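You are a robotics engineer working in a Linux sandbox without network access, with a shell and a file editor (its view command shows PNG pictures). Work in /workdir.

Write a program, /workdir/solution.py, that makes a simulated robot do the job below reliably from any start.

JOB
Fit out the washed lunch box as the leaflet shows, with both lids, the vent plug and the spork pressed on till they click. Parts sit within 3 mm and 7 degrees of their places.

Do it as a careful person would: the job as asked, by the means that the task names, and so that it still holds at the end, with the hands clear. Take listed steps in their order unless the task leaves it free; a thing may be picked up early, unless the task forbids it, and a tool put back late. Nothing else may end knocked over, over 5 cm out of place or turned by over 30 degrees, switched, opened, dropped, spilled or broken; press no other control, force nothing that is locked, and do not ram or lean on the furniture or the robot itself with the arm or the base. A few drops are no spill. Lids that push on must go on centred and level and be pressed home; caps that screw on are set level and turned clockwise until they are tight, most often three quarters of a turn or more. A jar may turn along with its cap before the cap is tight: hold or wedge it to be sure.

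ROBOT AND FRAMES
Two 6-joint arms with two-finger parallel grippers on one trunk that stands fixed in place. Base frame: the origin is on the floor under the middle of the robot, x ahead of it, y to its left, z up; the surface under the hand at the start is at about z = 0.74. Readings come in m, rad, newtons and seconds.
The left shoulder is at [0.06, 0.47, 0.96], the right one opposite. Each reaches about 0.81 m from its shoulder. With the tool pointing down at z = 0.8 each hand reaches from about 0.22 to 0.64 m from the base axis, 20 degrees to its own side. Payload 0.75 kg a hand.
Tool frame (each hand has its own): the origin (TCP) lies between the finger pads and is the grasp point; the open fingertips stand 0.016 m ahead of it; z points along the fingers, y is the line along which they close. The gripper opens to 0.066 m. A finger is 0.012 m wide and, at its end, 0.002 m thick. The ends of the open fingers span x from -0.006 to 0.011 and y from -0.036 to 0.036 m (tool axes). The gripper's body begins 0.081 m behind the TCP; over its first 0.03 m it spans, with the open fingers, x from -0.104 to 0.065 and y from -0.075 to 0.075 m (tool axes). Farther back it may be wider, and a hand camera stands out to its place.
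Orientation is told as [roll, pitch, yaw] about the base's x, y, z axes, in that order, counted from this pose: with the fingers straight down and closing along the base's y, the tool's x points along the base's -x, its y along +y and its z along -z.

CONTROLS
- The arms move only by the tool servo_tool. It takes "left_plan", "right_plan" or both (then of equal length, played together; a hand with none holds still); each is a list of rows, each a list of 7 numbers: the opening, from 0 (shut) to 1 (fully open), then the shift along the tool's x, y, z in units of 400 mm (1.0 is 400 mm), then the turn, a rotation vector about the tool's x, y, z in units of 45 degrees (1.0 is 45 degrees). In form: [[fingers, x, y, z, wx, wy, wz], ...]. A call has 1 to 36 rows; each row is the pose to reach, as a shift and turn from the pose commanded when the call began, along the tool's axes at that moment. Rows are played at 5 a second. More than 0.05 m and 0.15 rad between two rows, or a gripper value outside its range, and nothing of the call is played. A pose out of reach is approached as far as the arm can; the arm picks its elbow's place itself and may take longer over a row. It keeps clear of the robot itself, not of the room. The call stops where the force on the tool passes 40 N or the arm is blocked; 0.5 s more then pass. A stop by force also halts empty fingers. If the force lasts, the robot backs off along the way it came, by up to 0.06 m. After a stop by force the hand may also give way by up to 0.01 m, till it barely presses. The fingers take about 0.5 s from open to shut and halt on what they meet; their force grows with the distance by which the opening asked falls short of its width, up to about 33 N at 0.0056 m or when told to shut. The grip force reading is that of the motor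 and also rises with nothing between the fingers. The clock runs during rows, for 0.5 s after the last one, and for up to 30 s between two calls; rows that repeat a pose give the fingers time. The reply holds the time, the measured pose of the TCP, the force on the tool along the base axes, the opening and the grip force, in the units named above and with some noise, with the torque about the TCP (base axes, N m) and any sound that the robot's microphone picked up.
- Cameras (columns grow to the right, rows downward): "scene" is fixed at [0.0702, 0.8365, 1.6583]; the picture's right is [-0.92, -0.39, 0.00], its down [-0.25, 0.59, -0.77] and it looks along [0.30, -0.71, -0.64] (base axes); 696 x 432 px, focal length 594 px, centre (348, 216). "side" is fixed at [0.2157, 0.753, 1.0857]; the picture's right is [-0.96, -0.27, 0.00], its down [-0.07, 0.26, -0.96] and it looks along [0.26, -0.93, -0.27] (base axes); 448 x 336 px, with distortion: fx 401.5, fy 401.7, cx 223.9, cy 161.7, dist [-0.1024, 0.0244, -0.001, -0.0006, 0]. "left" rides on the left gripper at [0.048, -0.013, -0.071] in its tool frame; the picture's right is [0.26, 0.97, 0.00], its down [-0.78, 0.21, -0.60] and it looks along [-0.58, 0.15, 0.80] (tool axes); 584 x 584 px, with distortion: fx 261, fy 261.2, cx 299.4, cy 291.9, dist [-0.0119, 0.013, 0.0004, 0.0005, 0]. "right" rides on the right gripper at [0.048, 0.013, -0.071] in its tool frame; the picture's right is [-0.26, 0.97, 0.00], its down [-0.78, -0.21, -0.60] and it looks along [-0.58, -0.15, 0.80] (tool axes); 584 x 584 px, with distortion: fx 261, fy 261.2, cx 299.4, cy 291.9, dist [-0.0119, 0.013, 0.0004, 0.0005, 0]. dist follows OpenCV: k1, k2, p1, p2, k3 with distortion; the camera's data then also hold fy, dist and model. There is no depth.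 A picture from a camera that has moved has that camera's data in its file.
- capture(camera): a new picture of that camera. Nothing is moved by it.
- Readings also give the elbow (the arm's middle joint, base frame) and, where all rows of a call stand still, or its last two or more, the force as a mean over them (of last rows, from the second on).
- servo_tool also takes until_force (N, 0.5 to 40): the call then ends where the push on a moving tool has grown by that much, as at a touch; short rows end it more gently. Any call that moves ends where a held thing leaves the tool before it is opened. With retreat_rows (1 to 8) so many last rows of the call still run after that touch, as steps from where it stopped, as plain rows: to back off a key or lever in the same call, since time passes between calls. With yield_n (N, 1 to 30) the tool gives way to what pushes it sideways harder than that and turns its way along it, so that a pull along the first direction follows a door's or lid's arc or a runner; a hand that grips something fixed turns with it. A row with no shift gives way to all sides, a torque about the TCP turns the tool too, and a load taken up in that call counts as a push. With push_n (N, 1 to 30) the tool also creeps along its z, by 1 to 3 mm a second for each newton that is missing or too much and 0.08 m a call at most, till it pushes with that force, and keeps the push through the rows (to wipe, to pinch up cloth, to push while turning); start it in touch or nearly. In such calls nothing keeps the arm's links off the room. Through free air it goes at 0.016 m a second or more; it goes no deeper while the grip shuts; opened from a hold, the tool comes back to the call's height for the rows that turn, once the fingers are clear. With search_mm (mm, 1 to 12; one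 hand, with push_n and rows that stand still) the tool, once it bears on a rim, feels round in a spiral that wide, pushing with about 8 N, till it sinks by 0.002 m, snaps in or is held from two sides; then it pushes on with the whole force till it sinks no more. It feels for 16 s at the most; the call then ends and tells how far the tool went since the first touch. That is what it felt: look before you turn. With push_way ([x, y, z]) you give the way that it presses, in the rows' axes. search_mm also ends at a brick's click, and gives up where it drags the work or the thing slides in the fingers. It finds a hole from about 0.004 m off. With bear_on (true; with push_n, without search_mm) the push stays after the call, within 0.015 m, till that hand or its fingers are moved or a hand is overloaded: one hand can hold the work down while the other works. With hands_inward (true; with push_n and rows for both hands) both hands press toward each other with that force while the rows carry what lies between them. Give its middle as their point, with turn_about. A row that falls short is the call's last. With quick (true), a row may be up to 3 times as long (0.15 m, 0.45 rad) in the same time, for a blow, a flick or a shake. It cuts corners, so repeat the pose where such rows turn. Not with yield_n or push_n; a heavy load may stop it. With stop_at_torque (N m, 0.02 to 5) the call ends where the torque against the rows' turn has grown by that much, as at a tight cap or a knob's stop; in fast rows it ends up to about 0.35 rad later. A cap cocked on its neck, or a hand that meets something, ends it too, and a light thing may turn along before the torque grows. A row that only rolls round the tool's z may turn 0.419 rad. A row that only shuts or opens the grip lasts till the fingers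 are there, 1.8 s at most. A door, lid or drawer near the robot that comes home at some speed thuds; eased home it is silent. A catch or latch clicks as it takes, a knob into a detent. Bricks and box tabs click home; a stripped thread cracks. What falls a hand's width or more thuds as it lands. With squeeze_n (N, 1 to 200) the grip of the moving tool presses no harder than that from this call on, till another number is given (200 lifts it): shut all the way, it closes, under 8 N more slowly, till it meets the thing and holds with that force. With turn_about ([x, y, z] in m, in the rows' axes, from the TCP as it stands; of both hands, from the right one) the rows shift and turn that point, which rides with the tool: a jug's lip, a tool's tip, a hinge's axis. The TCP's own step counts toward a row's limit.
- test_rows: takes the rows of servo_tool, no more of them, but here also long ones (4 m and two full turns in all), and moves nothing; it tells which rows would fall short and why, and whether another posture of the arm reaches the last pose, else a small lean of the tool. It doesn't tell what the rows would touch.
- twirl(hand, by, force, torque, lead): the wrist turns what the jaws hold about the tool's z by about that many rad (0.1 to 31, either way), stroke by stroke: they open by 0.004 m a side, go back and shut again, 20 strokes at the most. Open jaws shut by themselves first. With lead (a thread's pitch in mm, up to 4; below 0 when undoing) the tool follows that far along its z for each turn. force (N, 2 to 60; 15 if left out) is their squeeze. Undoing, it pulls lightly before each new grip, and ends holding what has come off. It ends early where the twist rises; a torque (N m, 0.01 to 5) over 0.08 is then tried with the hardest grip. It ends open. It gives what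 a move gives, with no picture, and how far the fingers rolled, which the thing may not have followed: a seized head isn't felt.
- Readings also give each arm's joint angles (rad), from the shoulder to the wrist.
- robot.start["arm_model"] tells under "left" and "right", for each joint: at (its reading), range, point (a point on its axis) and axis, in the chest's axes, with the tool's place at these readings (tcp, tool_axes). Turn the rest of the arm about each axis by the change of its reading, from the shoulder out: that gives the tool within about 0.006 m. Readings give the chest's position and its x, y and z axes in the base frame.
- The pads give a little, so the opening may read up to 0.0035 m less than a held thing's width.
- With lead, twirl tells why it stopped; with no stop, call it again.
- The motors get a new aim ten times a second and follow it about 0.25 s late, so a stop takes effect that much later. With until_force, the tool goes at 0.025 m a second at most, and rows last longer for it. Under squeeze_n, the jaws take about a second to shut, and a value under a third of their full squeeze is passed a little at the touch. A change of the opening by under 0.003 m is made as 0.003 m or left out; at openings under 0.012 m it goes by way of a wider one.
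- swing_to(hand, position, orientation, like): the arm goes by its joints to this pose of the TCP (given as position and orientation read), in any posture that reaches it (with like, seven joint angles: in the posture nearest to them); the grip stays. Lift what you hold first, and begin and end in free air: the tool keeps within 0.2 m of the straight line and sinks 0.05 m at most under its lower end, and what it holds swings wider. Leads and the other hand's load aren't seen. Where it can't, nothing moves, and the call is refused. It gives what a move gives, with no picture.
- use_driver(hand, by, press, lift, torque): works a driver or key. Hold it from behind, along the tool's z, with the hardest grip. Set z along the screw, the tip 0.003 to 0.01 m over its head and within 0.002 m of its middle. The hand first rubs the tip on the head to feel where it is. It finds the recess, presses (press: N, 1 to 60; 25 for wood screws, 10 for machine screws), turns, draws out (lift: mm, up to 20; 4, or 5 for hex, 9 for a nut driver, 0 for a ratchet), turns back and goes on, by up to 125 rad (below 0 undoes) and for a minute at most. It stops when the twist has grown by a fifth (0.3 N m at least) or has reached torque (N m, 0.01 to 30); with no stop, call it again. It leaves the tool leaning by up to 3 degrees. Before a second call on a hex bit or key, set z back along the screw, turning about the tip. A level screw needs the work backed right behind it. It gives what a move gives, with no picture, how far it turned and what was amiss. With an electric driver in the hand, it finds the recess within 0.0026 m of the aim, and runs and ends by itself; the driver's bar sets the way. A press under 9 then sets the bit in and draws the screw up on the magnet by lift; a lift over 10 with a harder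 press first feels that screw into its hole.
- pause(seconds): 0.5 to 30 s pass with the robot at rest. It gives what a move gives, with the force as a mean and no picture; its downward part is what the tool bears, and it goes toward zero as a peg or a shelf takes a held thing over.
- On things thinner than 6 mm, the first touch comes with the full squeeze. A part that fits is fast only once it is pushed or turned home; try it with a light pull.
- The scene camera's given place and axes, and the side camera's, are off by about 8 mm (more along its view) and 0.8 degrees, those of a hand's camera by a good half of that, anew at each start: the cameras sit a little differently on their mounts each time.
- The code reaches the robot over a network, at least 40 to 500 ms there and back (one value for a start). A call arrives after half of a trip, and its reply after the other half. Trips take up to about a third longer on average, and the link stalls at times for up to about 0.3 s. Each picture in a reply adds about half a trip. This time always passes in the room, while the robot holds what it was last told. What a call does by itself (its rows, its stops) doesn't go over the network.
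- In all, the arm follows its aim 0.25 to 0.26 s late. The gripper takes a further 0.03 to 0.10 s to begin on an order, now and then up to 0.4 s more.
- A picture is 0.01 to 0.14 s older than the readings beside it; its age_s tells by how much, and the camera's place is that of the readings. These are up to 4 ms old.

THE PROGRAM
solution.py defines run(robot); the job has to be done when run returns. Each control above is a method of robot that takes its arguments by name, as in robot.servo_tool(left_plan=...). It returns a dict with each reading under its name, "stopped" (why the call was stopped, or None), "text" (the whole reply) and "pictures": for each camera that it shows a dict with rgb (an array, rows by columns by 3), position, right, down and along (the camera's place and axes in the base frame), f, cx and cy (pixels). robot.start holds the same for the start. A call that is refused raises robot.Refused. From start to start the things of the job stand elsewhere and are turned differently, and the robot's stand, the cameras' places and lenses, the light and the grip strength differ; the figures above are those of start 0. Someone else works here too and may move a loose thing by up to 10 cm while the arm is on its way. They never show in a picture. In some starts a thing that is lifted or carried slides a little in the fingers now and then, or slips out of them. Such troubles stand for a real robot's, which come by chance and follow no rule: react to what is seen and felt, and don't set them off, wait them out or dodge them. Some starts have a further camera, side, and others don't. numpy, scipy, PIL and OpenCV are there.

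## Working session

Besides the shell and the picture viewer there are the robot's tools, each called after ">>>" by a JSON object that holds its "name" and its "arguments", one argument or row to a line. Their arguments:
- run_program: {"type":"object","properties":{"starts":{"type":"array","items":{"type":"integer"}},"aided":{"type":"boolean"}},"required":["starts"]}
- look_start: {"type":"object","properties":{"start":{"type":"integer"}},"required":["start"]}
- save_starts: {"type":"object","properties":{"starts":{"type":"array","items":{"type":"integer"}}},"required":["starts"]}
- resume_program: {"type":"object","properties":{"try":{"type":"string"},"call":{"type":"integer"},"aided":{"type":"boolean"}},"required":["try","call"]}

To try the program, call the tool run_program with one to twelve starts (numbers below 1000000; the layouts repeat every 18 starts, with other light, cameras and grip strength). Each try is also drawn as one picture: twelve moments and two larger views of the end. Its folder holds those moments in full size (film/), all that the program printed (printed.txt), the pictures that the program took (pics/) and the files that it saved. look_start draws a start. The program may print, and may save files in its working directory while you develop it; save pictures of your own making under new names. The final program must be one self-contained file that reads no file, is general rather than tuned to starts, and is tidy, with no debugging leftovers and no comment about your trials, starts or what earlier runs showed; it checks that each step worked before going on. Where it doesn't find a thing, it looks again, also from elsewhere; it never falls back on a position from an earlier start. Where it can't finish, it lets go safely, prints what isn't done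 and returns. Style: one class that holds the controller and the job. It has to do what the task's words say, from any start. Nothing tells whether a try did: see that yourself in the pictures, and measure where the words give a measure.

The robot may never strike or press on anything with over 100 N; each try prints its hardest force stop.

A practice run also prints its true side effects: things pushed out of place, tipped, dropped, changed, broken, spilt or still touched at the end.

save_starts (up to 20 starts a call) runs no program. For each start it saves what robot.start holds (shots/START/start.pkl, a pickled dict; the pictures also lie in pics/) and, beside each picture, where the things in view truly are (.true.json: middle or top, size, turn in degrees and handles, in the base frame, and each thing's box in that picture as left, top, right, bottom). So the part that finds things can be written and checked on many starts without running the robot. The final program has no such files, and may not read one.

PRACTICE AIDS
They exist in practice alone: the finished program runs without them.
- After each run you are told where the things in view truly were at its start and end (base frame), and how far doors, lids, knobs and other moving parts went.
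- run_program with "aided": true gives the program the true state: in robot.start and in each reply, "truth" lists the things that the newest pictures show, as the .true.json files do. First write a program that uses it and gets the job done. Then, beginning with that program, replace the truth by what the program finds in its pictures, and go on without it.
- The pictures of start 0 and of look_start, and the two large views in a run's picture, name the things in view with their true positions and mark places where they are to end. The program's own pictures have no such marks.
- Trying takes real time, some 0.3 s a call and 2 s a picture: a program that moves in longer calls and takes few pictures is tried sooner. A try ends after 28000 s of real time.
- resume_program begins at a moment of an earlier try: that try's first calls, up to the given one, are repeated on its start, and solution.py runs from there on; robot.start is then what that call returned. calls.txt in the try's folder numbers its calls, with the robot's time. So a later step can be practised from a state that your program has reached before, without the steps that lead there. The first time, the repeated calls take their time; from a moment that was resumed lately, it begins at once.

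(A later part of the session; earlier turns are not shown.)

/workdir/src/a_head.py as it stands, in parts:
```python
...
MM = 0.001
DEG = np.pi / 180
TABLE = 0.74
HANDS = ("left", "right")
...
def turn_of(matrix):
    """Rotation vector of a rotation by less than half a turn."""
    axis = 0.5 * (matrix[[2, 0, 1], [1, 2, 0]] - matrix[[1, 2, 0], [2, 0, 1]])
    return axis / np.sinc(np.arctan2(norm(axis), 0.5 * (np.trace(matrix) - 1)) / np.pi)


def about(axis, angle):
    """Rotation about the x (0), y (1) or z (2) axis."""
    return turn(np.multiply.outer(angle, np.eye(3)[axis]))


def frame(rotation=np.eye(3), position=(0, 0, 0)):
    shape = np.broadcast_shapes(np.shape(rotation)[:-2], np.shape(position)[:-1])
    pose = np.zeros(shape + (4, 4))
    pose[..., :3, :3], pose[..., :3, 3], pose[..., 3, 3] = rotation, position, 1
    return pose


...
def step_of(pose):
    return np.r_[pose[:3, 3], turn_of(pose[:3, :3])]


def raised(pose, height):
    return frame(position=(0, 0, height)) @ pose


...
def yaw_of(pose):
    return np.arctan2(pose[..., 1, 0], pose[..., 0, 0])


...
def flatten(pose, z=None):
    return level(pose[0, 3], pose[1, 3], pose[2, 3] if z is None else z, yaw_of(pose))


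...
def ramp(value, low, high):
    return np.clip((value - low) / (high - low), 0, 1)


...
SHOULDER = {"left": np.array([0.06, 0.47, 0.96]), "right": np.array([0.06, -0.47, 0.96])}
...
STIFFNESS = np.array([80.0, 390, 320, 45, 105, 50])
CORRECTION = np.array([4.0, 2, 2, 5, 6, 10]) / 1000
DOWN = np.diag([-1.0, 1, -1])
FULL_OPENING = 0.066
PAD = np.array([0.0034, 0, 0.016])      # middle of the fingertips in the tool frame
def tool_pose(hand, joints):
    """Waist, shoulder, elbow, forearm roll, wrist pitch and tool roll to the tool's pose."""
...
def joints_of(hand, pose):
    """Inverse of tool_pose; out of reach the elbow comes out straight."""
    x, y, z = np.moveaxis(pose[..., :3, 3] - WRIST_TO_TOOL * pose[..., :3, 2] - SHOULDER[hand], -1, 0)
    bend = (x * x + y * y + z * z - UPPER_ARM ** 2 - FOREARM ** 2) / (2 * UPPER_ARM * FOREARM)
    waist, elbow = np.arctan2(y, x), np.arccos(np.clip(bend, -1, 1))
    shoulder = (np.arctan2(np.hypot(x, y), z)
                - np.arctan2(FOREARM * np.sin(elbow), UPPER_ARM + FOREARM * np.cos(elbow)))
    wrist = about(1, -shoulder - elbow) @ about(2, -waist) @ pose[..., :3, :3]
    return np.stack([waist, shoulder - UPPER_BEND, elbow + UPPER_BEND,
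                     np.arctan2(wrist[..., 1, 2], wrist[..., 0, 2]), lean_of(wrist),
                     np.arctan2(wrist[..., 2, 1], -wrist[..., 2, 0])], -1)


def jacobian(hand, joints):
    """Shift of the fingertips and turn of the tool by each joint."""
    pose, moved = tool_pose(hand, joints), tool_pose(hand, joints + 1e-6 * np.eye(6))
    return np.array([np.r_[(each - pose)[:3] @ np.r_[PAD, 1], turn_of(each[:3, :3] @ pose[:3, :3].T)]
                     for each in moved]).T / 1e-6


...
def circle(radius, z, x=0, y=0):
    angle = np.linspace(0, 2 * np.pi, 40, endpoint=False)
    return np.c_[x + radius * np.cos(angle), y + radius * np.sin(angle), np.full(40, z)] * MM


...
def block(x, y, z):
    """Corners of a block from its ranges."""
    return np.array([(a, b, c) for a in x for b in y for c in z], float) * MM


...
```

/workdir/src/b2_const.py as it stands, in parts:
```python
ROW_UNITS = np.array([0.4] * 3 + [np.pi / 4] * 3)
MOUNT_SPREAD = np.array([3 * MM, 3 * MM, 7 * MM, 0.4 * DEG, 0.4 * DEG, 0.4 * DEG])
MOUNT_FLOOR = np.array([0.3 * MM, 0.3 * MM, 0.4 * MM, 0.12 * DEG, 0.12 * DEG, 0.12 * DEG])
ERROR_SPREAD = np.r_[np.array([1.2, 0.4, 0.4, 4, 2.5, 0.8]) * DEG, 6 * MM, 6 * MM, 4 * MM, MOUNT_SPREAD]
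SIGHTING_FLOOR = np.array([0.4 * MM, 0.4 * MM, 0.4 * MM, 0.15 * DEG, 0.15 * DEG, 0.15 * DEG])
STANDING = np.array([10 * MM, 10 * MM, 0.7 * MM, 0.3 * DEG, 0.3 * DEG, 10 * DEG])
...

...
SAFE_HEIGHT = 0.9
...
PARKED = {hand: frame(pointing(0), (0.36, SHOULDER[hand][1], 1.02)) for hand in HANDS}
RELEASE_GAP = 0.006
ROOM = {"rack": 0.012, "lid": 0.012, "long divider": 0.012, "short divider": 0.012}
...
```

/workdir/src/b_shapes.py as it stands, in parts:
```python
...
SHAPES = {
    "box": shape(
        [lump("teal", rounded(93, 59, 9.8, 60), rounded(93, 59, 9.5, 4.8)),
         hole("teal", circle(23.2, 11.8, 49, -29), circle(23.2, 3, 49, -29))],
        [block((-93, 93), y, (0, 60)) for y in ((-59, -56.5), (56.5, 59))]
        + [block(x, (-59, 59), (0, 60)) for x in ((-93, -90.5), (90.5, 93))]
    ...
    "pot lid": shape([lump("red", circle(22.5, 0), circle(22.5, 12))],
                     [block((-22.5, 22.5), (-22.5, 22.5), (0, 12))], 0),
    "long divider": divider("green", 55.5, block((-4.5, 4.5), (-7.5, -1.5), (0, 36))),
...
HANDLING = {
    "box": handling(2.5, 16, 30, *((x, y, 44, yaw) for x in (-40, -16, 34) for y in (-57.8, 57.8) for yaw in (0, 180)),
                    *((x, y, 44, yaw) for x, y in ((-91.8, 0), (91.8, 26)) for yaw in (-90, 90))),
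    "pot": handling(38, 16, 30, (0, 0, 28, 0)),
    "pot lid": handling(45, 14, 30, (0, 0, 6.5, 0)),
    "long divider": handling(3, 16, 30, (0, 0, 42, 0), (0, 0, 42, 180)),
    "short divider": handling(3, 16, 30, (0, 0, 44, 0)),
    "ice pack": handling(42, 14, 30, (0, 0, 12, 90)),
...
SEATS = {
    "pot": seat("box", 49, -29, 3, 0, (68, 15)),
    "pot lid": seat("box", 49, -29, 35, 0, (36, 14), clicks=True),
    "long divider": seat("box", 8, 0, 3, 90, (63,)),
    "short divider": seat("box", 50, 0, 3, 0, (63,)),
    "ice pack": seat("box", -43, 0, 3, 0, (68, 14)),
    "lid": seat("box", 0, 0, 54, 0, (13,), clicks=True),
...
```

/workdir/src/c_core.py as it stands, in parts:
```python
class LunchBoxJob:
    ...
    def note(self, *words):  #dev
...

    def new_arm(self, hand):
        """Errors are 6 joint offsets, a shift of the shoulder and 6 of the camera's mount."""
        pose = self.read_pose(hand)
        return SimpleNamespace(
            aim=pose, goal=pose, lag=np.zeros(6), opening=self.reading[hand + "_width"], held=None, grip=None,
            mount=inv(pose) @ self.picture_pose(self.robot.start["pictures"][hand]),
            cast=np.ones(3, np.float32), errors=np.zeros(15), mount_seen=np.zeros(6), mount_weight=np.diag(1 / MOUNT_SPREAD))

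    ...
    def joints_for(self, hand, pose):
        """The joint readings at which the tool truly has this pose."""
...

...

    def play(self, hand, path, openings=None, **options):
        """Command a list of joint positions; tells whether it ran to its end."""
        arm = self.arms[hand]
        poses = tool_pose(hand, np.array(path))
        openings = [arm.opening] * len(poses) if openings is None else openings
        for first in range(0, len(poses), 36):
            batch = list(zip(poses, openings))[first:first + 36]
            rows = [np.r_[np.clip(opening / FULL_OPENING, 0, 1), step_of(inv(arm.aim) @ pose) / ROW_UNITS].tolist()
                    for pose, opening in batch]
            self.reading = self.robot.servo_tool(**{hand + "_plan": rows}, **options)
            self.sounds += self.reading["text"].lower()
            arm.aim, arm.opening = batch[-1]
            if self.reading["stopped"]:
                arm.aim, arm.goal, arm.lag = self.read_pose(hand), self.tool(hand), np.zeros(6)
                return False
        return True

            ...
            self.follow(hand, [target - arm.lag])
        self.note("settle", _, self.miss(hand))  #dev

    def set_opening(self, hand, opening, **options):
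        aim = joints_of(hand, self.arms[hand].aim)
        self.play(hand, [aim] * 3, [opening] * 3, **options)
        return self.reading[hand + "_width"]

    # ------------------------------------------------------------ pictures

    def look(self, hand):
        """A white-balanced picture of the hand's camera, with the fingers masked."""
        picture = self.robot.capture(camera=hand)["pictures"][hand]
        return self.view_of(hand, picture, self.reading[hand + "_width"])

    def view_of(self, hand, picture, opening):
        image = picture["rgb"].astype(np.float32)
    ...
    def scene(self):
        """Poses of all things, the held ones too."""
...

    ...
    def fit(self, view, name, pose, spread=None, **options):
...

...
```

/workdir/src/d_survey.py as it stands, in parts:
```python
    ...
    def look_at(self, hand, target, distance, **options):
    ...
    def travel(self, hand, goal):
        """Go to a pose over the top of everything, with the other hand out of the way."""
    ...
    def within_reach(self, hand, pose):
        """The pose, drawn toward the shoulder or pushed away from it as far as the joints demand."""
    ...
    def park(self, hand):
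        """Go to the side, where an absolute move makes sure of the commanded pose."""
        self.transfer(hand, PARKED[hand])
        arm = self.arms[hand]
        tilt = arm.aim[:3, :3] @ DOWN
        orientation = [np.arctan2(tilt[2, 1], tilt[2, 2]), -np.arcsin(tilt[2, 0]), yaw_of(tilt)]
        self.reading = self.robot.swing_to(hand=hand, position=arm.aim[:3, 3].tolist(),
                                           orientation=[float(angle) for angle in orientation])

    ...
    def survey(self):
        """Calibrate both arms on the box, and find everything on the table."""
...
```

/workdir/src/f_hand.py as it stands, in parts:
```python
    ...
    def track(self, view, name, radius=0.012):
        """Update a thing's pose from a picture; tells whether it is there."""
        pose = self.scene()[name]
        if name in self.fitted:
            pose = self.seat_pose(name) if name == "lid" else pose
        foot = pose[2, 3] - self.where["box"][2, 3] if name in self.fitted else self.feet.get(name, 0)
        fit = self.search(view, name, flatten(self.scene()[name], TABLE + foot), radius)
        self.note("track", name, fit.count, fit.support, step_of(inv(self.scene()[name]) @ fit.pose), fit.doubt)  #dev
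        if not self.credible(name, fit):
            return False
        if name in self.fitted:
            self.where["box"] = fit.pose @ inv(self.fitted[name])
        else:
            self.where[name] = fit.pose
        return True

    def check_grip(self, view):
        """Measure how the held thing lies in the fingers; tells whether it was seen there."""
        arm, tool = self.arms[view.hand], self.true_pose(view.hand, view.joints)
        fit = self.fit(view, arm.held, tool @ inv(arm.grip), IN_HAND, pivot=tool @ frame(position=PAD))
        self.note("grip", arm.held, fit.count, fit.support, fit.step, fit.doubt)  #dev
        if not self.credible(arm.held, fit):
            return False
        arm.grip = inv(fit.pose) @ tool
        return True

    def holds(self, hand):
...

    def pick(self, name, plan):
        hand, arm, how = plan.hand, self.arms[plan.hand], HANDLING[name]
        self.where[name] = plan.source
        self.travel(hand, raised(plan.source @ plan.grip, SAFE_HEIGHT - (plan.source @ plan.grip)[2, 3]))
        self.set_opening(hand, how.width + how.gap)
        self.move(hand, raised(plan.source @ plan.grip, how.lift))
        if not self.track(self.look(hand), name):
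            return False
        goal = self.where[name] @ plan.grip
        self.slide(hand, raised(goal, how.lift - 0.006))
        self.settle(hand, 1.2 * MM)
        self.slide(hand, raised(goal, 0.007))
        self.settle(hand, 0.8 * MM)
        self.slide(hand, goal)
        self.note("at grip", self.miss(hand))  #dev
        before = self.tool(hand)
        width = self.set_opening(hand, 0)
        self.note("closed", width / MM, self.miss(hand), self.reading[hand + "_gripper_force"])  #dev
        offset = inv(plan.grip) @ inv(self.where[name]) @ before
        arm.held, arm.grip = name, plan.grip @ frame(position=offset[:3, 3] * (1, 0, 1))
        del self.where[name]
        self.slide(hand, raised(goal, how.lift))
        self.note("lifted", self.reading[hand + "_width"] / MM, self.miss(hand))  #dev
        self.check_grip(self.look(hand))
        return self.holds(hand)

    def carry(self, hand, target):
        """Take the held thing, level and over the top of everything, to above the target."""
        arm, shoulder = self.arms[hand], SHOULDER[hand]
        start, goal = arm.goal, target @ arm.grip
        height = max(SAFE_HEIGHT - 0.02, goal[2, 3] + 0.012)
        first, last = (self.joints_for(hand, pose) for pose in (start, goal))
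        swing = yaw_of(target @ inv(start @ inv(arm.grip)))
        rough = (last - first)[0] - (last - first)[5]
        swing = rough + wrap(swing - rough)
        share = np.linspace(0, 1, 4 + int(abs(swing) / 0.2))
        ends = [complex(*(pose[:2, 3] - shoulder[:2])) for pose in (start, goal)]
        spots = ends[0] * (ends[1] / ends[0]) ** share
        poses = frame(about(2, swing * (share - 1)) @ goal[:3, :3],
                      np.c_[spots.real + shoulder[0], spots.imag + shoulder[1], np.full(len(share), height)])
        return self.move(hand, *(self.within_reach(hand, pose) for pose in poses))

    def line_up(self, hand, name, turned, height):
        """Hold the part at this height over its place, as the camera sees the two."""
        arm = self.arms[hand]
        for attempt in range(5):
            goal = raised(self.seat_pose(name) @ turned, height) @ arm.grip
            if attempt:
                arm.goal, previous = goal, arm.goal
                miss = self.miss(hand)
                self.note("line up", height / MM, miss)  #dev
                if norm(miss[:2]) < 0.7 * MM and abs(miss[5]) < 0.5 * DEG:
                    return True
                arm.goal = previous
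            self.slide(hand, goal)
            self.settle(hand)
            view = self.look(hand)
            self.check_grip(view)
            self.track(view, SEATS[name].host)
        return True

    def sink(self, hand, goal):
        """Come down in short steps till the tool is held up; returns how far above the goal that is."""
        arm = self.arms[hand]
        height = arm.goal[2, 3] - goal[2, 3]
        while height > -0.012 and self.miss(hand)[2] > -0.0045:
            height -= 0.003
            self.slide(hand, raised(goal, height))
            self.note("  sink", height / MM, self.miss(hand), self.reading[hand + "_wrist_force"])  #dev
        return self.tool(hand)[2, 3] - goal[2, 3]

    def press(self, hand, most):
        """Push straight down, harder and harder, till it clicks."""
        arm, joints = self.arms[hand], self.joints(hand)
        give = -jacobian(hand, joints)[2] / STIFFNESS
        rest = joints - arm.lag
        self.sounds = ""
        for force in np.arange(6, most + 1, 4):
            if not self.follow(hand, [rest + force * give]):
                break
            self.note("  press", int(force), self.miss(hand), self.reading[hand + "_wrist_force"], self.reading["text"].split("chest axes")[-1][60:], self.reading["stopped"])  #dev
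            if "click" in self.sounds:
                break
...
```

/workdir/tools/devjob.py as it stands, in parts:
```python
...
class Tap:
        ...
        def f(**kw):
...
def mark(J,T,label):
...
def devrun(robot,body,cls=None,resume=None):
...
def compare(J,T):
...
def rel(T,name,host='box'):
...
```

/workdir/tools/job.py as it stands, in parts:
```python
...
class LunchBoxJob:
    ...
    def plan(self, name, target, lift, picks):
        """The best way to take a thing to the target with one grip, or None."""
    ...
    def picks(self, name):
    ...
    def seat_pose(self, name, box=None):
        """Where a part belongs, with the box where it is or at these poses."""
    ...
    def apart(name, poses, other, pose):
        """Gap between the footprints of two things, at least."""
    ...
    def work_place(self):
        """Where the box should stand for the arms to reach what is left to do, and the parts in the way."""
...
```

View /workdir/view/a.png

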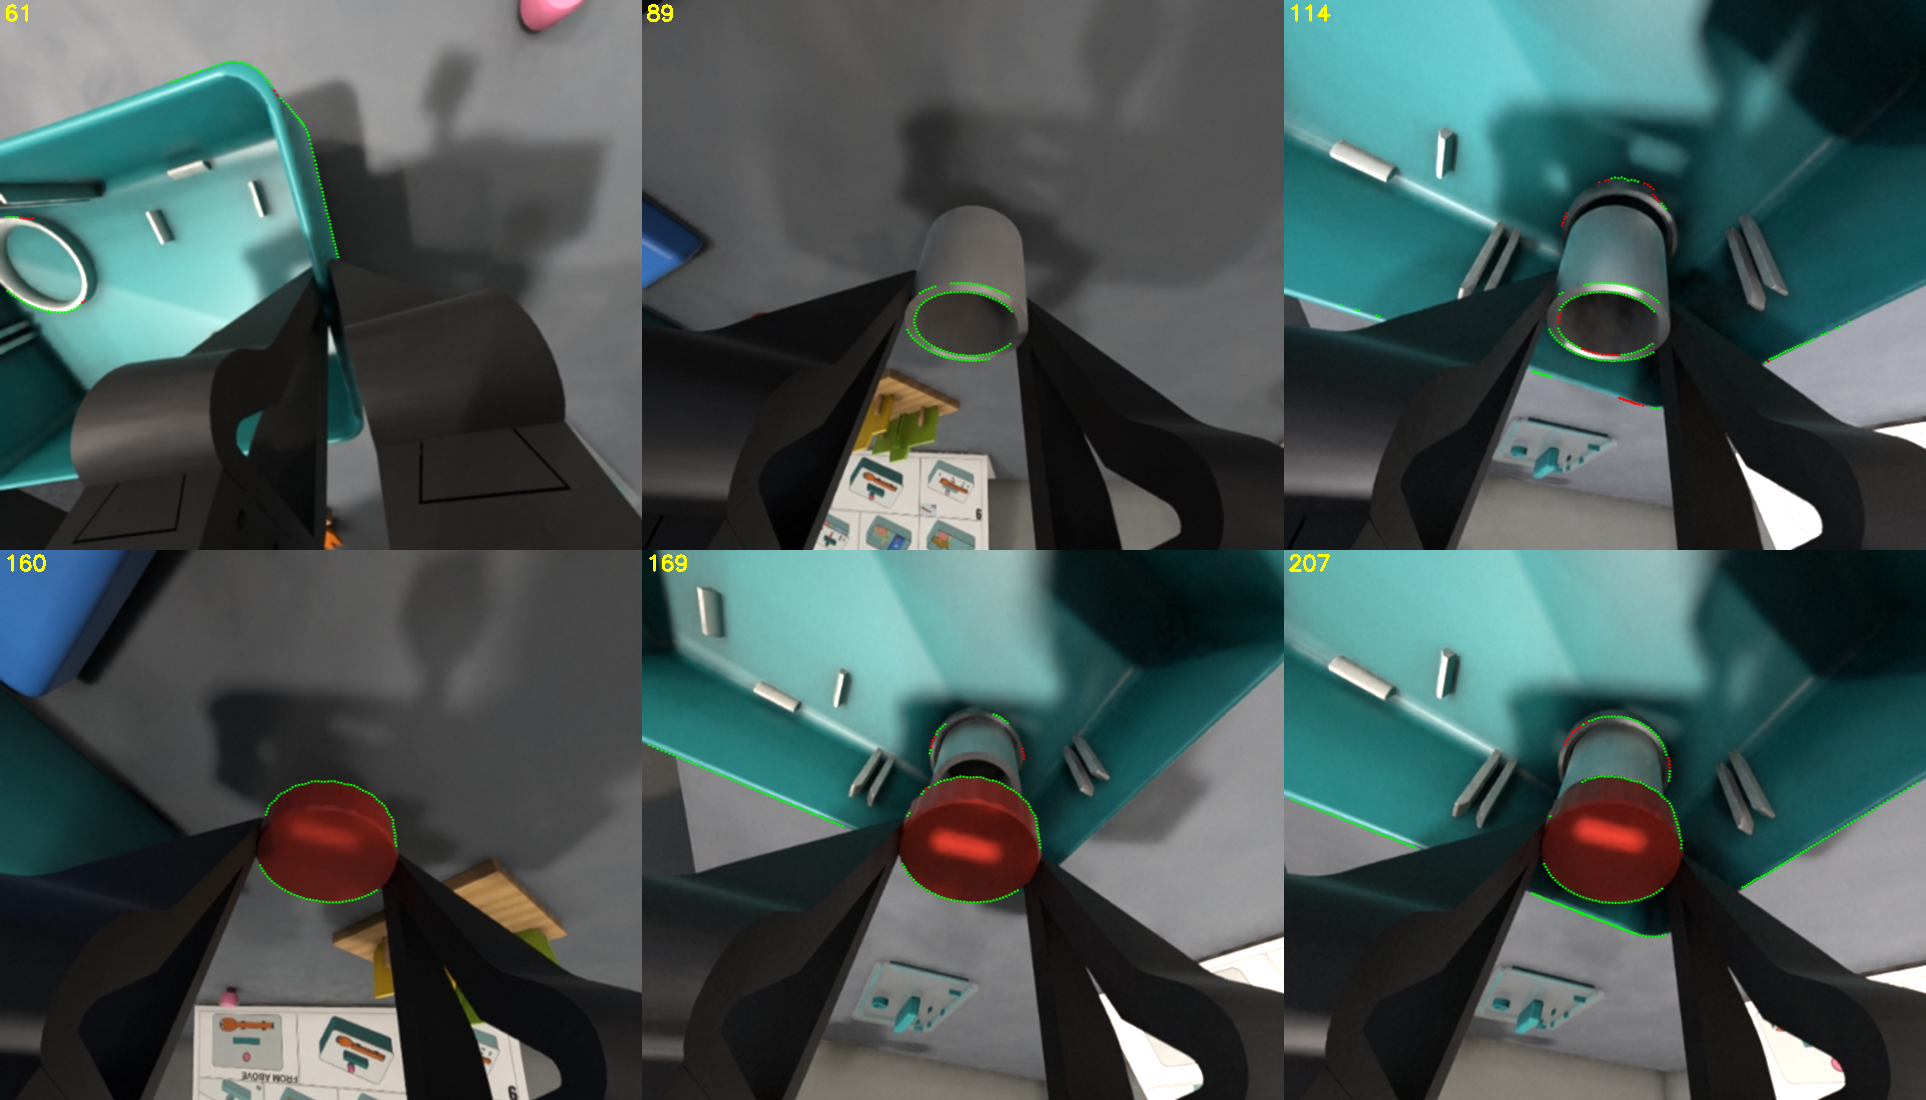

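```bash
cd /workdir/src; python - <<'E'
s=open('c_core.py').read()
a=s.index('    def play(self');b=s.index('    # ------------------------------------------------------------ pictures')
s=s[:a]+'''    def play(self, hand, path, opening=None, **options):
        """Command a list of joint positions; tells whether it ran to its end."""
        arm = self.arms[hand]
        arm.opening = arm.opening if opening is None else opening
        for first in range(0, len(path), 36):
            batch = np.array(path[first:first + 36])
            rows = [[min(arm.opening / FULL_OPENING, 1.0), *(step_of(step) / ROW_UNITS).tolist()]
                    for step in inv(tool_pose(hand, arm.aim)) @ tool_pose(hand, batch)]
            self.reading = self.robot.servo_tool(**{hand + "_plan": rows}, **options)
            self.sounds += self.reading["text"].lower()
            arm.aim = batch[-1]
            if self.reading["stopped"]:
                self.note("STOPPED", self.reading["stopped"])  #dev
                arm.aim, arm.goal = self.joints(hand), self.tool(hand)
                return False
        return True

    def follow(self, hand, waypoints, stride=0.04, **options):
        """Go through joint positions in rows that are short enough, and come to rest."""
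        path = [self.arms[hand].aim]
        for waypoint in waypoints:
            line = tool_pose(hand, np.linspace(path[-1], waypoint, 9))
            steps = np.array([step_of(step) for step in inv(line[:-1]) @ line[1:]])
            rows = 8 * max(norm(steps[:, :3], axis=1).max() / stride, norm(steps[:, 3:], axis=1).max() / 0.135)
            path += list(np.linspace(path[-1], waypoint, int(rows) + 2)[1:])
        return self.play(hand, path[1:] + path[-1:], **options)

    @staticmethod
    def lag(hand, joints, direction):
        """How far the joints trail their aims when they move this way; most where they lift the arm."""
        lever = norm(tool_pose(hand, joints)[:2, 3] - SHOULDER[hand][:2])
        return (np.array([0, 0.003 + 0.033 * lever, 0.008, 0, 0.002, 0])
                - np.sign(direction) * np.array([0.002, 0.005 + 0.021 * lever, 0.005, 0.002, 0.002, 0.002]))

    def move(self, hand, *goals):
        """Go by the joints through free air."""
        arm, waypoints = self.arms[hand], []
        last = self.joints(hand)
        lag = np.clip(last - arm.aim, self.lag(hand, last, 1), self.lag(hand, last, -1))
        for goal in goals:
            joints = self.joints_for(hand, goal)
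            lag = lag + ramp(abs(joints - last), 0.002, 0.008) * (self.lag(hand, joints, joints - last) - lag)
            waypoints.append(joints - lag)
            last = joints
        arm.goal = goals[-1]
        return self.follow(hand, waypoints)

    def rise(self, hand, height):
        """Go straight up or down from where the tool is, taking up the joints' play first."""
        arm, now, tool = self.arms[hand], self.joints(hand), self.tool(hand)
        heights = np.linspace(0, height, 2 + int(abs(height) / 0.012))
        path = self.joints_for(hand, np.array([raised(tool, each) for each in heights]))
        way = np.sign(path[-1] - path[0]) * (abs(path[-1] - path[0]) > 0.002)
        play = way * np.maximum(way * (now - self.lag(hand, now, way) - arm.aim) - 0.002, 0)
        return self.follow(hand, arm.aim + play + path[int(abs(play).max() < 0.005):] - path[0])

    def relax(self, hand):
        """Stop pushing, and stay."""
        arm, now = self.arms[hand], self.joints(hand)
        arm.goal = self.tool(hand)
        self.follow(hand, [now - self.lag(hand, now, 0)])

    def working_point(self, hand):
        """The middle of the held thing's underside, or else of the fingertips, in the tool frame."""
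        arm = self.arms[hand]
        return inv(arm.grip)[:3, 3] if arm.held else PAD

    def miss(self, hand):
        """Shift of the working point and turn that would bring the tool to its goal, in base axes."""
        goal, tool = self.arms[hand].goal, self.tool(hand)
        return np.r_[(goal - tool)[:3] @ np.r_[self.working_point(hand), 1], turn_of(goal[:3, :3] @ tool[:3, :3].T)]

    def settle(self, hand, tolerance):
        """Work the tool sideways onto its goal, by the waist and the wrist, which have little play."""
        arm = self.arms[hand]
        weights = 1 / np.array([0.2 * MM, 0.2 * MM, np.inf, 0.8 * DEG, 0.8 * DEG, 0.2 * DEG])
        slopes = weights[:, None] * jacobian(hand, self.joints(hand), self.working_point(hand))
        for _ in range(10):
            miss = self.miss(hand)
            if norm(miss[:2]) < tolerance and abs(miss[5]) < 10 * tolerance:
                break
            step = np.linalg.solve(slopes.T @ slopes + np.diag(CORRECTION ** -2), slopes.T @ (weights * miss))
            if not self.follow(hand, [arm.aim + np.clip(step, -0.025, 0.025)]):
                break
        self.note("  settle", _, self.miss(hand))  #dev

    def approach(self, hand, goal, tolerance):
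        """Come down onto a goal from straight above it."""
        arm = self.arms[hand]
        arm.goal = goal
        miss = self.miss(hand)
        if norm(miss[:2]) > 0.005 or norm(miss[3:5]) > 2.5 * DEG or miss[2] > 0.003:
            self.move(hand, self.within_reach(hand, raised(goal, max(0.012, -miss[2]))))
            arm.goal = goal
        if self.miss(hand)[2] < -0.02:
            self.settle(hand, 2 * MM)
        for _ in range(2):
            if self.miss(hand)[2] < -0.002:
                self.rise(hand, self.miss(hand)[2] + 0.0005)
        self.settle(hand, tolerance)

    def set_opening(self, hand, opening, **options):
        self.play(hand, [self.arms[hand].aim] * 2, opening, **options)
        return self.reading[hand + "_width"]

'''+s[b:]
s=s.replace("aim=pose, goal=pose, lag=np.zeros(6), opening","aim=joints_of(hand, pose), goal=pose, opening")
open('c_core.py','w').write(s)

s=open('a_head.py').read()
s=s.replace('''def jacobian(hand, joints):
    """Shift of the fingertips and turn of the tool by each joint."""''','''def jacobian(hand, joints, point):
    """Shift of a point of the tool, and its turn, by each joint."""''').replace("np.r_[PAD, 1]","np.r_[point, 1]")
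s=s.replace("np.array([4.0, 2, 2, 5, 6, 10]) / 1000","np.array([4, 0.01, 0.01, 5, 6, 10]) / 1000")
s=s.replace("out of reach the elbow comes out straight","out of reach the elbow comes out nearly straight").replace("np.arccos(np.clip(bend, -1, 1))\n    shoulder","np.arccos(np.clip(bend, -1, 0.98))\n    shoulder")
open('a_head.py','w').write(s)

s=open('d_survey.py').read()
s=s.replace('''        arm = self.arms[hand]
        tilt = arm.aim[:3, :3] @ DOWN''','''        aim = tool_pose(hand, self.arms[hand].aim)
        tilt = aim[:3, :3] @ DOWN''').replace("position=arm.aim[:3, 3]","position=aim[:3, 3]")
open('d_survey.py','w').write(s)

s=open('b_shapes.py').read()
s=s.replace("[block((-22.5, 22.5), (-22.5, 22.5), (0, 12))], 0)","[block((-21, 21), (-21, 21), (0, 12))], 0)")
s=s.replace("(0, 0, 44, 0))","(0, 0, 44.5, 0))")
for a in ('49, -29, 3,','8, 0, 3,','50, 0, 3,','-43, 0, 3,'): s=s.replace('"box", '+a,'"box", '+a[:-2]+'4,')
s=s.replace("circle(23.2, 3, 49, -29)","circle(23.2, 4, 49, -29)").replace("(68, 15)","(66, 14)").replace("(68, 14)","(66, 14)").replace("(63,)","(62,)")
open('b_shapes.py','w').write(s)
s=open('b2_const.py').read().replace("RELEASE_GAP = 0.006","RELEASE_GAP = 0.0045")
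open('b2_const.py','w').write(s)

s=open('f_hand.py').read()
a=s.index('    def pick(self');b=s.index('    def carry(self')
s=s[:a]+'''    def pick(self, name, plan):
        hand, arm, how = plan.hand, self.arms[plan.hand], HANDLING[name]
        self.where[name] = plan.source
        self.travel(hand, raised(plan.source @ plan.grip, SAFE_HEIGHT - (plan.source @ plan.grip)[2, 3]))
        self.set_opening(hand, how.width + how.gap)
        self.move(hand, raised(plan.source @ plan.grip, how.lift))
        if not self.track(self.look(hand), name):
            return False
        goal = self.where[name] @ plan.grip
        self.approach(hand, raised(goal, how.lift - 0.012), 1.5 * MM)
        self.approach(hand, goal, 1 * MM)
        offset = inv(goal) @ self.tool(hand)
        width = self.set_opening(hand, 0)
        self.note("closed", width / MM, self.miss(hand), self.reading[hand + "_gripper_force"])  #dev
        arm.held, arm.grip = name, plan.grip @ frame(position=offset[:3, 3] * (1, 0, 1))
        del self.where[name]
        self.rise(hand, how.lift)
        arm.goal = raised(goal, how.lift)
        self.note("lifted", self.reading[hand + "_width"] / MM, self.miss(hand))  #dev
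        self.check_grip(self.look(hand))
        return self.holds(hand)

'''+s[b:]
a=s.index('    def line_up(self')
s=s[:a]+'''    def line_up(self, hand, name, turned, height):
        """Hold the part at this height over its place, as the camera sees the two."""
        arm = self.arms[hand]
        for _ in range(4):
            self.approach(hand, raised(self.seat_pose(name) @ turned, height) @ arm.grip, 0.7 * MM)
            view = self.look(hand)
            self.check_grip(view)
            self.track(view, SEATS[name].host)
            arm.goal = raised(self.seat_pose(name) @ turned, height) @ arm.grip
            miss = self.miss(hand)
            self.note("line up", height / MM, miss)  #dev
            if norm(miss[:2]) < 2 * MM and abs(miss[5]) < 1.5 * DEG:
                self.settle(hand, 0.7 * MM)
                return True
        return False

    def sink(self, hand, goal):
        """Come down in short steps till the tool is held up; returns how far above the goal that is."""
        self.arms[hand].goal = goal
        height, behind, push = -self.miss(hand)[2], 0.0, self.reading[hand + "_wrist_force"][2]
        while height > -0.01 and self.rise(hand, -0.003):
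            before, height = height, -self.miss(hand)[2]
            behind = max(0.0, behind + 0.003 - (before - height))
            self.note("  sink", self.miss(hand), self.reading[hand + "_wrist_force"])  #dev
            if behind > 0.008 or (behind > 0.0025 and self.reading[hand + "_wrist_force"][2] > push + 3.5):
                break
        return height

    def press(self, hand, most):
        """Push straight down, harder and harder, till it clicks."""
        arm = self.arms[hand]
        give = -jacobian(hand, self.joints(hand), self.working_point(hand))[2] / STIFFNESS
        self.sounds = ""
        for _ in range(14):
            wanted = most - self.reading[hand + "_wrist_force"][2]
            if "click" in self.sounds or wanted < 1 or not self.follow(hand, [arm.aim + min(wanted, 6) * give]):
                break
            self.note("  press", self.miss(hand), self.reading[hand + "_wrist_force"], self.reading["text"].split("chest axes")[-1][60:])  #dev
        return "click" in self.sounds

    def release(self, hand):
        """Let go and draw the hand up; returns where the thing was left."""
        arm = self.arms[hand]
        self.relax(hand)
        pose = arm.goal @ inv(arm.grip)
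        self.set_opening(hand, HANDLING[arm.held].width + RELEASE_GAP)
        arm.held = arm.grip = None
        self.rise(hand, 0.045)
        arm.goal = raised(arm.goal, 0.045)
        return pose

    def insert(self, hand, name, turned):
        arm, place = self.arms[hand], SEATS[name]
        self.carry(hand, raised(self.seat_pose(name) @ turned, place.stops[0]))
        view = self.look(hand)
        self.check_grip(view)
        self.track(view, place.host, 0.03)
        for height in place.stops:
            self.line_up(hand, name, turned, height)
        above = self.sink(hand, self.seat_pose(name) @ turned @ arm.grip)
        self.note("sunk", above / MM)  #dev
        if place.clicks:
            self.note("clicked", self.press(hand, 35))
        pose = self.release(hand)
        self.note("left at", step_of(inv(self.seat_pose(name) @ turned) @ pose))  #dev
        self.fitted[name] = inv(self.where["box"]) @ self.seat_pose(name)
        return True

    def shift(self, name, target, plan):
        """Take a thing to another place on the table."""
        hand, arm = plan.hand, self.arms[plan.hand]
        if not self.pick(name, plan):
            return False
        self.carry(hand, target @ plan.turn)
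        self.check_grip(self.look(hand))
        goal = target @ plan.turn @ arm.grip
        self.approach(hand, raised(goal, 0.008), 2 * MM)
        self.note("set down", self.sink(hand, goal) / MM)
        self.where[name] = flatten(self.release(hand), TABLE)
        return self.track(self.look(hand), name)

    def inspect(self, name):
        """Look at a thing from close by, and tell its ends apart."""
        target = self.where[name][:3, 3]
        hand = min(HANDS, key=lambda hand: norm(target - SHOULDER[hand]))
        view = self.look_at(hand, target + (0, 0, 0.02), 0.15)
        if not self.track(view, name, 0.03):
            return False
        if SHAPES[name].symmetry == 360:
            fits = [self.fit(view, name, self.where[name] @ frame(about(2, flip))) for flip in (0, np.pi)]
            self.note("flip", [(f.count, round(f.support, 2)) for f in fits])  #dev
            self.where[name] = max(fits, key=lambda fit: fit.count * fit.support).pose
        return True
'''
s=s.replace('''        arm.grip = inv(fit.pose) @ tool
''','''        spin = 0 if SHAPES[arm.held].symmetry else yaw_of(arm.grip @ inv(tool) @ fit.pose)
        arm.grip = frame(about(2, spin)) @ inv(fit.pose) @ tool
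''')
s=s.replace('''        pose = self.scene()[name]
        if name in self.fitted:
            pose = self.seat_pose(name) if name == "lid" else pose
        foot = pose[2, 3] - self.where["box"][2, 3] if name in self.fitted else self.feet.get(name, 0)
''','''        foot = self.fitted[name][2, 3] if name in self.fitted else self.feet.get(name, 0)
''')
open('f_hand.py','w').write(s)
E
sh ../tools/build.sh; cat > ../solution.py <<'E'
import sys; sys.path.insert(0,'/workdir/tools')
from devjob import *
def body(J,T):
    J.survey();compare(J,T);mark(J,T,'survey')
    B,way=J.work_place();print(way);p=J.plan('box',B,.03,J.picks('box'));print(p.hand,p.cost)
    J.shift('box',B,p);mark(J,T,'box')
    for n in SEATS:
        J.inspect(n);p=J.plan(n,J.seat_pose(n),SEATS[n].stops[0],J.picks(n));print('=====',n,p.hand,p.cost,np.degrees(np.arcsin(p.grip[2,0])))
        J.pick(n,p);J.insert(p.hand,n,p.turn);J.look(p.hand);rel(T,n);mark(J,T,n)
    J.park(p.hand)
def run(robot):
    import io,contextlib
    with open('full.txt','w') as f, contextlib.redirect_stdout(f): devrun(robot,body)
E
```

```text
(no output)
```

>>> {"name": "run_program", "arguments": {
  "starts": [15],
  "aided": true
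}}

```text
start 15: the program ran to its end; ended at 541 s after 409 calls; force stops 0; side effects: none; picture: runs/013_start15/film.png
truly, at the start (base frame, m): lunch box middle [0.409, -0.071, 0.77], turned 153.0 degrees; dressing pot middle [0.335, 0.324, 0.76], turned 24.0 degrees; long divider middle [0.545, 0.168, 0.774], turned -65.0 degrees; short divider middle [0.507, 0.151, 0.774], turned -65.0 degrees; ice pack middle [0.297, 0.123, 0.751], turned 9.0 degrees; dressing pot lid middle [0.39, 0.14, 0.746], turned -150.0 degrees; lunch box lid middle [0.475, -0.352, 0.757], turned 96.0 degrees; vent plug middle [0.611, -0.097, 0.75], turned -93.0 degrees; spork middle [0.299, -0.267, 0.757], turned -92.0 degrees; spork rest middle [0.299, -0.262, 0.746], turned -92.0 degrees; peg rack middle [0.527, 0.16, 0.755], turned -65.0 degrees
truly, at the end (base frame, m): lunch box middle [0.363, 0.028, 0.77], turned -149.0 degrees; dressing pot middle [0.305, 0.028, 0.764], turned -23.0 degrees; long divider middle [0.349, 0.015, 0.763], turned -66.0 degrees; short divider middle [0.324, -0.013, 0.76], turned -108.0 degrees; ice pack middle [0.406, 0.067, 0.781], turned -149.0 degrees; dressing pot lid middle [0.305, 0.028, 0.782], turned -167.0 degrees; lunch box lid middle [0.372, -0.013, 0.816], turned -163.0 degrees; vent plug middle [0.383, -0.046, 0.818], turned -94.0 degrees; spork middle [0.299, -0.267, 0.757], turned -92.0 degrees; spork rest middle [0.299, -0.262, 0.746], turned -92.0 degrees; juice jug middle [0.37, 0.557, 0.774], turned -90.0 degrees; peg rack middle [0.528, 0.16, 0.755], turned -66.0 degrees; dust cover middle [0.545, 0.575, 0.778], turned -90.0 degrees; leaflet middle [0.788, -0.015, 0.873], turned -101.0 degrees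; juicer motor base middle [0.48, 0.775, 0.779], turned -90.0 degrees
```

```bash
cd /workdir; grep -v "settle\|track\|grip " runs/013_start15/full.txt | sed -n '3,140p' | cut -c1-140
```

```text
MARK survey 45
[]
right 0.04030910074923148
[56] closed 2.3 [-0.6  1.5  1.6  0.5 -0.4  0.1] 32.8
[57] lifted 2.3 [ 0.6  2.7  7.1  0.7 -0.7 -0.2]
[62]   sink [ 0.9  0.3 -2.6 -0.9 -0.1 -0.1] [0.2, 0.1, -0.9]
[63]   sink [ 1.   0.6  0.3 -0.8 -0.3 -0.1] [-1.4, -2.3, 5.2]
[64]   sink [ 1.2 -0.1  0.4 -0.9 -0.3 -0.1] [-2.0, -2.7, 7.0]
[64] set down -0.43
MARK box 69
===== pot left 0.16507606572606665 0.0
[80] closed 37.1 [-0.1  0.4 -0.3  0.   0.4 -0. ] 33.0
[81] lifted 37.1 [ 1.9 -1.3  0.2 -0.2 -0.1 -0.3]
[89] line up 66.0 [-0.4  0.2  1.4 -0.5 -0.5 -0.2]
[100] line up 14.0 [ 0.3  1.   7.  -0.1  0.   0.1]
[111]   sink [-1.8  2.8 -5.7  0.3  0.6 -0.1] [0.3, -0.1, 1.6]
[112]   sink [-1.3  2.4 -1.   0.2  0.3 -0. ] [-1.4, 2.0, 5.2]
[113]   sink [-1.9  3.1 -0.9  0.4  0.5 -0.1] [-1.6, 3.3, 8.0]
[113] sunk 0.93
[116] left at [ 3.5  0.9  0.9  0.4 -0.5  0.1]
TRUE pot [ 48.5 -29.5   4. ] 145 tilt 0 [0.744, 0.784]
MARK pot 118
===== pot lid left 0.13266046761936626 0.0
[128] closed 44.4 [-0.2 -1.   0.9  0.1  0.4  0.2] 33.6
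[129] lifted 44.4 [ 0.9 -1.7  3.1 -0.1  0.2  0.2]
[143] line up 36.0 [ 0.3 -0.3  3.8  0.4  0.7 -0.1]
[146] line up 14.0 [-0.   0.6 -0.2 -0.4  0.4 -0.2]
[147]   sink [ 0.5  0.3 -9.7 -0.4  0.2 -0.1] [-0.8, 1.3, 0.6]
[148]   sink [ 0.4  0.6 -5.6 -0.5  0.1 -0.1] [-1.1, 2.9, 1.0]
[149]   sink [ 0.4  0.5 -1.4 -0.6  0.1 -0. ] [-1.3, 3.3, 3.2]
[150]   sink [-0.1  1.1 -1.4 -0.4  0.1 -0. ] [-1.3, 3.1, 8.7]
[150] sunk 1.35
[151]   press [-0.4  1.5 -1.5 -0.2  0.2 -0. ] [-0.7, 1.1, 14.2] 
[152]   press [-0.6  1.5 -1.4 -0.2  0.2 -0. ] [0.0, 0.8, 18.7] , 1.0]]
[153]   press [-0.4  1.  -0.5 -0.1  0.1 -0.2] [-0.8, 1.1, 20.9] 
heard: snap
[154]   press [-0.5  1.  -0.5 -0.1  0.1 -0.2] [-0.9, 1.4, 24.6] 
[155]   press [-0.7  1.  -0.4 -0.2  0.2 -0.2] [-0.2, 0.9, 29.1] 
[156]   press [-0.7  0.8 -0.2 -0.2  0.2 -0.2] [0.8, -1.5, 29.8] 
[157]   press [-0.6  0.7  0.6 -0.1  0.3 -0.2] [2.7, -1.3, 29.5] 
[158]   press [-0.5  0.1  3.8 -0.   0.1 -0.5] [3.9, -3.3, 30.3] , 1.0]]
[159]   press [ 0.5 -1.3  8.2 -0.3 -0.2 -0.7] [3.0, -4.8, 28.2] , 1.0]]
[160]   press [ 1.5 -3.3 12.3 -0.7 -0.7 -0.8] [3.2, -5.5, 36.0] , 1.0]]
[160] clicked False
[163] left at [ -3.6   0.4 -12.3  -0.2   1.    0.8]
TRUE pot lid [ 49.8 -28.8  36. ] -3 tilt 0 [0.776, 0.788]
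MARK pot lid 165
[167] flip [(99, np.float64(0.57)), (98, np.float64(0.57))]
===== long divider left 0.3989852313142933 -10.0
[178] closed 8.1 [ 0.8  1.7  5.1  0.2 -0.6  0.2] 32.2
[179] lifted 8.1 [ 3.6  1.   7.8  0.1 -1.   0.4]
[195] line up 62.0 [ 1.2 -2.3  5.7 -1.6 -0.9 -0.4]
[198] line up 62.0 [ 0.   0.3 -0.6  0.1  0.2 -0. ]
[199]   sink [ -0.4   1.  -59.8   0.1   0.3   0. ] [0.2, 0.3, 2.3]
[200]   sink [  0.1   0.4 -56.3   0.1   0.3   0.1] [1.5, -0.9, 1.2]
[201]   sink [ -0.1   0.4 -54.1   0.1   0.3   0.1] [-0.2, 0.2, 1.1]
[202]   sink [ -0.6   0.5 -50.8   0.2   0.3   0.1] [1.7, -0.1, 1.3]
[203]   sink [ -0.3   0.6 -47.9   0.2   0.3   0. ] [0.9, -0.8, 0.9]
[204]   sink [ -0.6   0.6 -45.5   0.3   0.5   0. ] [0.3, -1.5, 7.2]
[205]   sink [ -1.2   1.3 -45.4   0.4   0.6  -0. ] [-0.3, 0.1, 10.1]
[205] sunk 45.41
[208] left at [ 1.5  0.6 45.4  0.4 -0.6  0. ]
TRUE long divider [13.6  0.  44. ] 90 tilt 0 [0.784, 0.832]
MARK long divider 210
===== short divider left 1.3335930532975293 -5.0
[220] closed 1.7 [ 0.4 -0.3  1.1  0.3  0.2 -0. ] 32.7
[221] lifted 1.7 [ 0.7 -1.5  4.6  0.  -0.1 -0.1]
[233] line up 62.0 [ 1.9 -1.  -5.3  0.4  0.6  0. ]
[240] line up 62.0 [ 0.7 -3.6 17.9  0.7  0.6  0.6]
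[246] line up 62.0 [-0.1 -0.5  2.3 -0.1 -0.3 -0. ]
[247]   sink [  0.2  -1.5 -54.   -0.2  -0.4  -0. ] [-0.3, 0.8, 1.5]
[248]   sink [  0.4  -1.5 -51.8  -0.1  -0.3   0. ] [0.3, -0.2, 2.4]
[249]   sink [  0.4  -2.1 -46.4  -0.3  -0.5   0. ] [-0.2, -1.0, 1.2]
[250]   sink [  0.2  -1.6 -43.5  -0.1  -0.4   0. ] [0.6, -0.5, 1.0]
[251]   sink [  0.3  -1.8 -38.6  -0.3  -0.5  -0. ] [0.0, 1.2, 2.1]
[252]   sink [ -0.1  -1.  -35.6  -0.2  -0.4  -0.1] [0.5, -1.1, 0.6]
[253]   sink [ -0.1  -1.  -32.4  -0.2  -0.4   0. ] [-0.1, -0.7, 0.4]
[254]   sink [ -0.2  -1.1 -29.   -0.2  -0.4   0. ] [-0.1, -0.2, 1.1]
[255]   sink [  0.1  -1.8 -24.6  -0.3  -0.5  -0.1] [0.0, 0.3, 0.3]
[256]   sink [ -0.8  -0.4 -23.7  -0.1  -0.3  -0.1] [-0.9, -0.3, 6.7]
[257]   sink [ -1.3   0.1 -23.5  -0.   -0.1  -0.1] [-1.3, 1.8, 8.3]
[257] sunk 23.45
[260] left at [ 1.2 -0.5 23.5  0.1  0.1  0.1]
TRUE short divider [49.  -5.2  2. ] -172 tilt 26 [0.742, 0.82]
MARK short divider 262
===== ice pack left 1.711261574691103 -10.0
[272] closed 41.2 [-0.2 -0.5  0.2 -0.   0.1  0.3] 32.7
[273] lifted 41.2 [ 1.5 -1.   2.6 -0.1 -0.2  0.6]
[275] STOPPED stopped in row 10 (left hand): the held thing left the tool; the commanded pose is now the measured one
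[281] line up 66.0 [-0.2  0.7  2.4  0.7  0.6 -0.1]
[292] line up 14.0 [-0.7 -0.1  3.7  0.6  0.7 -0.1]
[293]   sink [-0.4 -0.6 -7.9  0.4  0.5 -0.1] [-2.8, 2.9, 1.7]
[294]   sink [-0.9 -0.1 -5.8  0.5  0.6 -0.1] [-1.4, 2.0, 1.3]
[295]   sink [-1.4  0.6 -3.5  0.7  0.7 -0.2] [-0.1, 0.4, 1.7]
[296]   sink [-1.5  1.8 -1.7  0.9  0.9 -0.1] [-0.7, 0.2, 2.1]
[297]   sink [-1.1  2.1  0.7  0.9  0.8 -0.1] [-1.1, -0.5, 2.2]
[298]   sink [-0.8  1.5  4.1  0.7  0.9 -0.2] [-3.1, 2.5, 3.2]
[299]   sink [-1.5  2.7  6.5  1.   1.  -0.2] [-0.8, 1.4, 4.6]
[299] sunk -6.52
[302] left at [-0.6  3.  -6.5  1.3  0.7  0.2]
TRUE ice pack [-54.1 -24.5   4. ] 0 tilt 136 [0.744, 0.825]
MARK ice pack 304
[307] flip [(760, np.float64(0.94)), (634, np.float64(0.74))]
===== lid right 0.4275455126326436 -5.0
[315] closed 13.3 [ 0.7 -0.3 -0.   0.2  0.1 -0.2] 33.3
[316] lifted 13.3 [ 4.   0.8  3.3  0.4 -0.3  0. ]
[333] line up 13.0 [-5.9  4.1  6.3  0.3  0.   0.8]
[340] line up 13.0 [-0.6  0.3  4.1 -0.2  0.1  0.2]
[344]   sink [-0.3 -0.4 -6.5 -0.3  0.3 -0.1] [-3.1, -4.3, 5.6]
[345]   sink [-0.3 -0.5 -6.5 -0.3  0.3 -0.1] [-3.6, -4.3, 9.1]
[345] sunk 6.49
[346]   press [-0.9 -1.5 -6.6 -0.5  0.4 -0.2] [-1.2, -1.9, 17.5] , 1.0]]
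[347]   press [-1.  -1.6 -6.6 -0.5  0.5 -0.1] [-0.8, -1.3, 19.8] , 1.0]]
[348]   press [-1.1 -1.8 -6.7 -0.8  0.6 -0.2] [-1.7, -4.7, 20.0] 
[349]   press [-1.1 -1.7 -6.7 -0.8  0.6 -0.2] [0.7, 0.8, 29.0] 
[350]   press [-1.1 -1.7 -6.8 -0.8  0.6 -0.2] [-0.6, -2.2, 28.7] 
[351]   press [-1.1 -1.7 -6.7 -0.8  0.6 -0.2] [0.3, -0.3, 36.2] 
[351] clicked False
[354] left at [-1.6 -1.3  6.7 -0.6  0.8  0.2]
TRUE lid [10.1 26.6 60. ] -12 tilt 0 [0.8, 0.834]
MARK lid 356
===== plug right 3.770353221130432 -29.999999999999996
[380] closed 18.3 [-0.2 -1.  -1.4 -0.1  0.1  0.2] 32.4
[381] lifted 18.3 [-0.  -0.6 -2.3 -0.1  0.1  0.2]
[388] line up 15.0 [ 0.3 -0.1  0.1 -0.4  1.6  0.4]
[389]   sink [  0.   -0.4 -12.7  -0.5   1.6   0.3] [1.2, 1.1, 1.0]
[390]   sink [-0.   0.  -9.8 -0.5  1.6  0.3] [-0.6, 0.6, 1.0]
[391]   sink [-0.1  0.5 -7.1 -0.5  1.6  0.3] [0.8, 0.8, 1.0]
[392]   sink [-0.2  0.3 -3.9 -0.6  1.6  0.4] [-0.5, -1.0, 2.3]
[393]   sink [-0.8 -0.  -3.5 -0.7  1.9  0.3] [-0.1, -0.7, 4.4]
[394]   sink [-1.2 -0.1 -2.9 -0.9  2.   0.4] [-0.6, -2.6, 7.7]
[394] sunk 2.93
[395]   press [-1.6  0.4 -2.1 -0.9  2.   0.5] [-0.2, -1.7, 12.6] 
[396]   press [-3.1  2.9  1.  -0.8  1.7  0.9] [0.5, -0.7, 14.9] 
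[397]   press [-3.5  3.7  1.7 -0.8  1.4  1. ] [1.4, 0.3, 18.9] 
[398]   press [-3.6  4.8  2.2 -0.7  1.4  1.6] [3.0, 0.3, 21.1] 
[399]   press [-3.7  5.5  2.5 -0.8  1.1  1.8] [1.8, 0.0, 26.9] 
[400]   press [-4.   6.1  2.7 -0.8  1.1  1.8] [3.3, 1.1, 33.5] 
```

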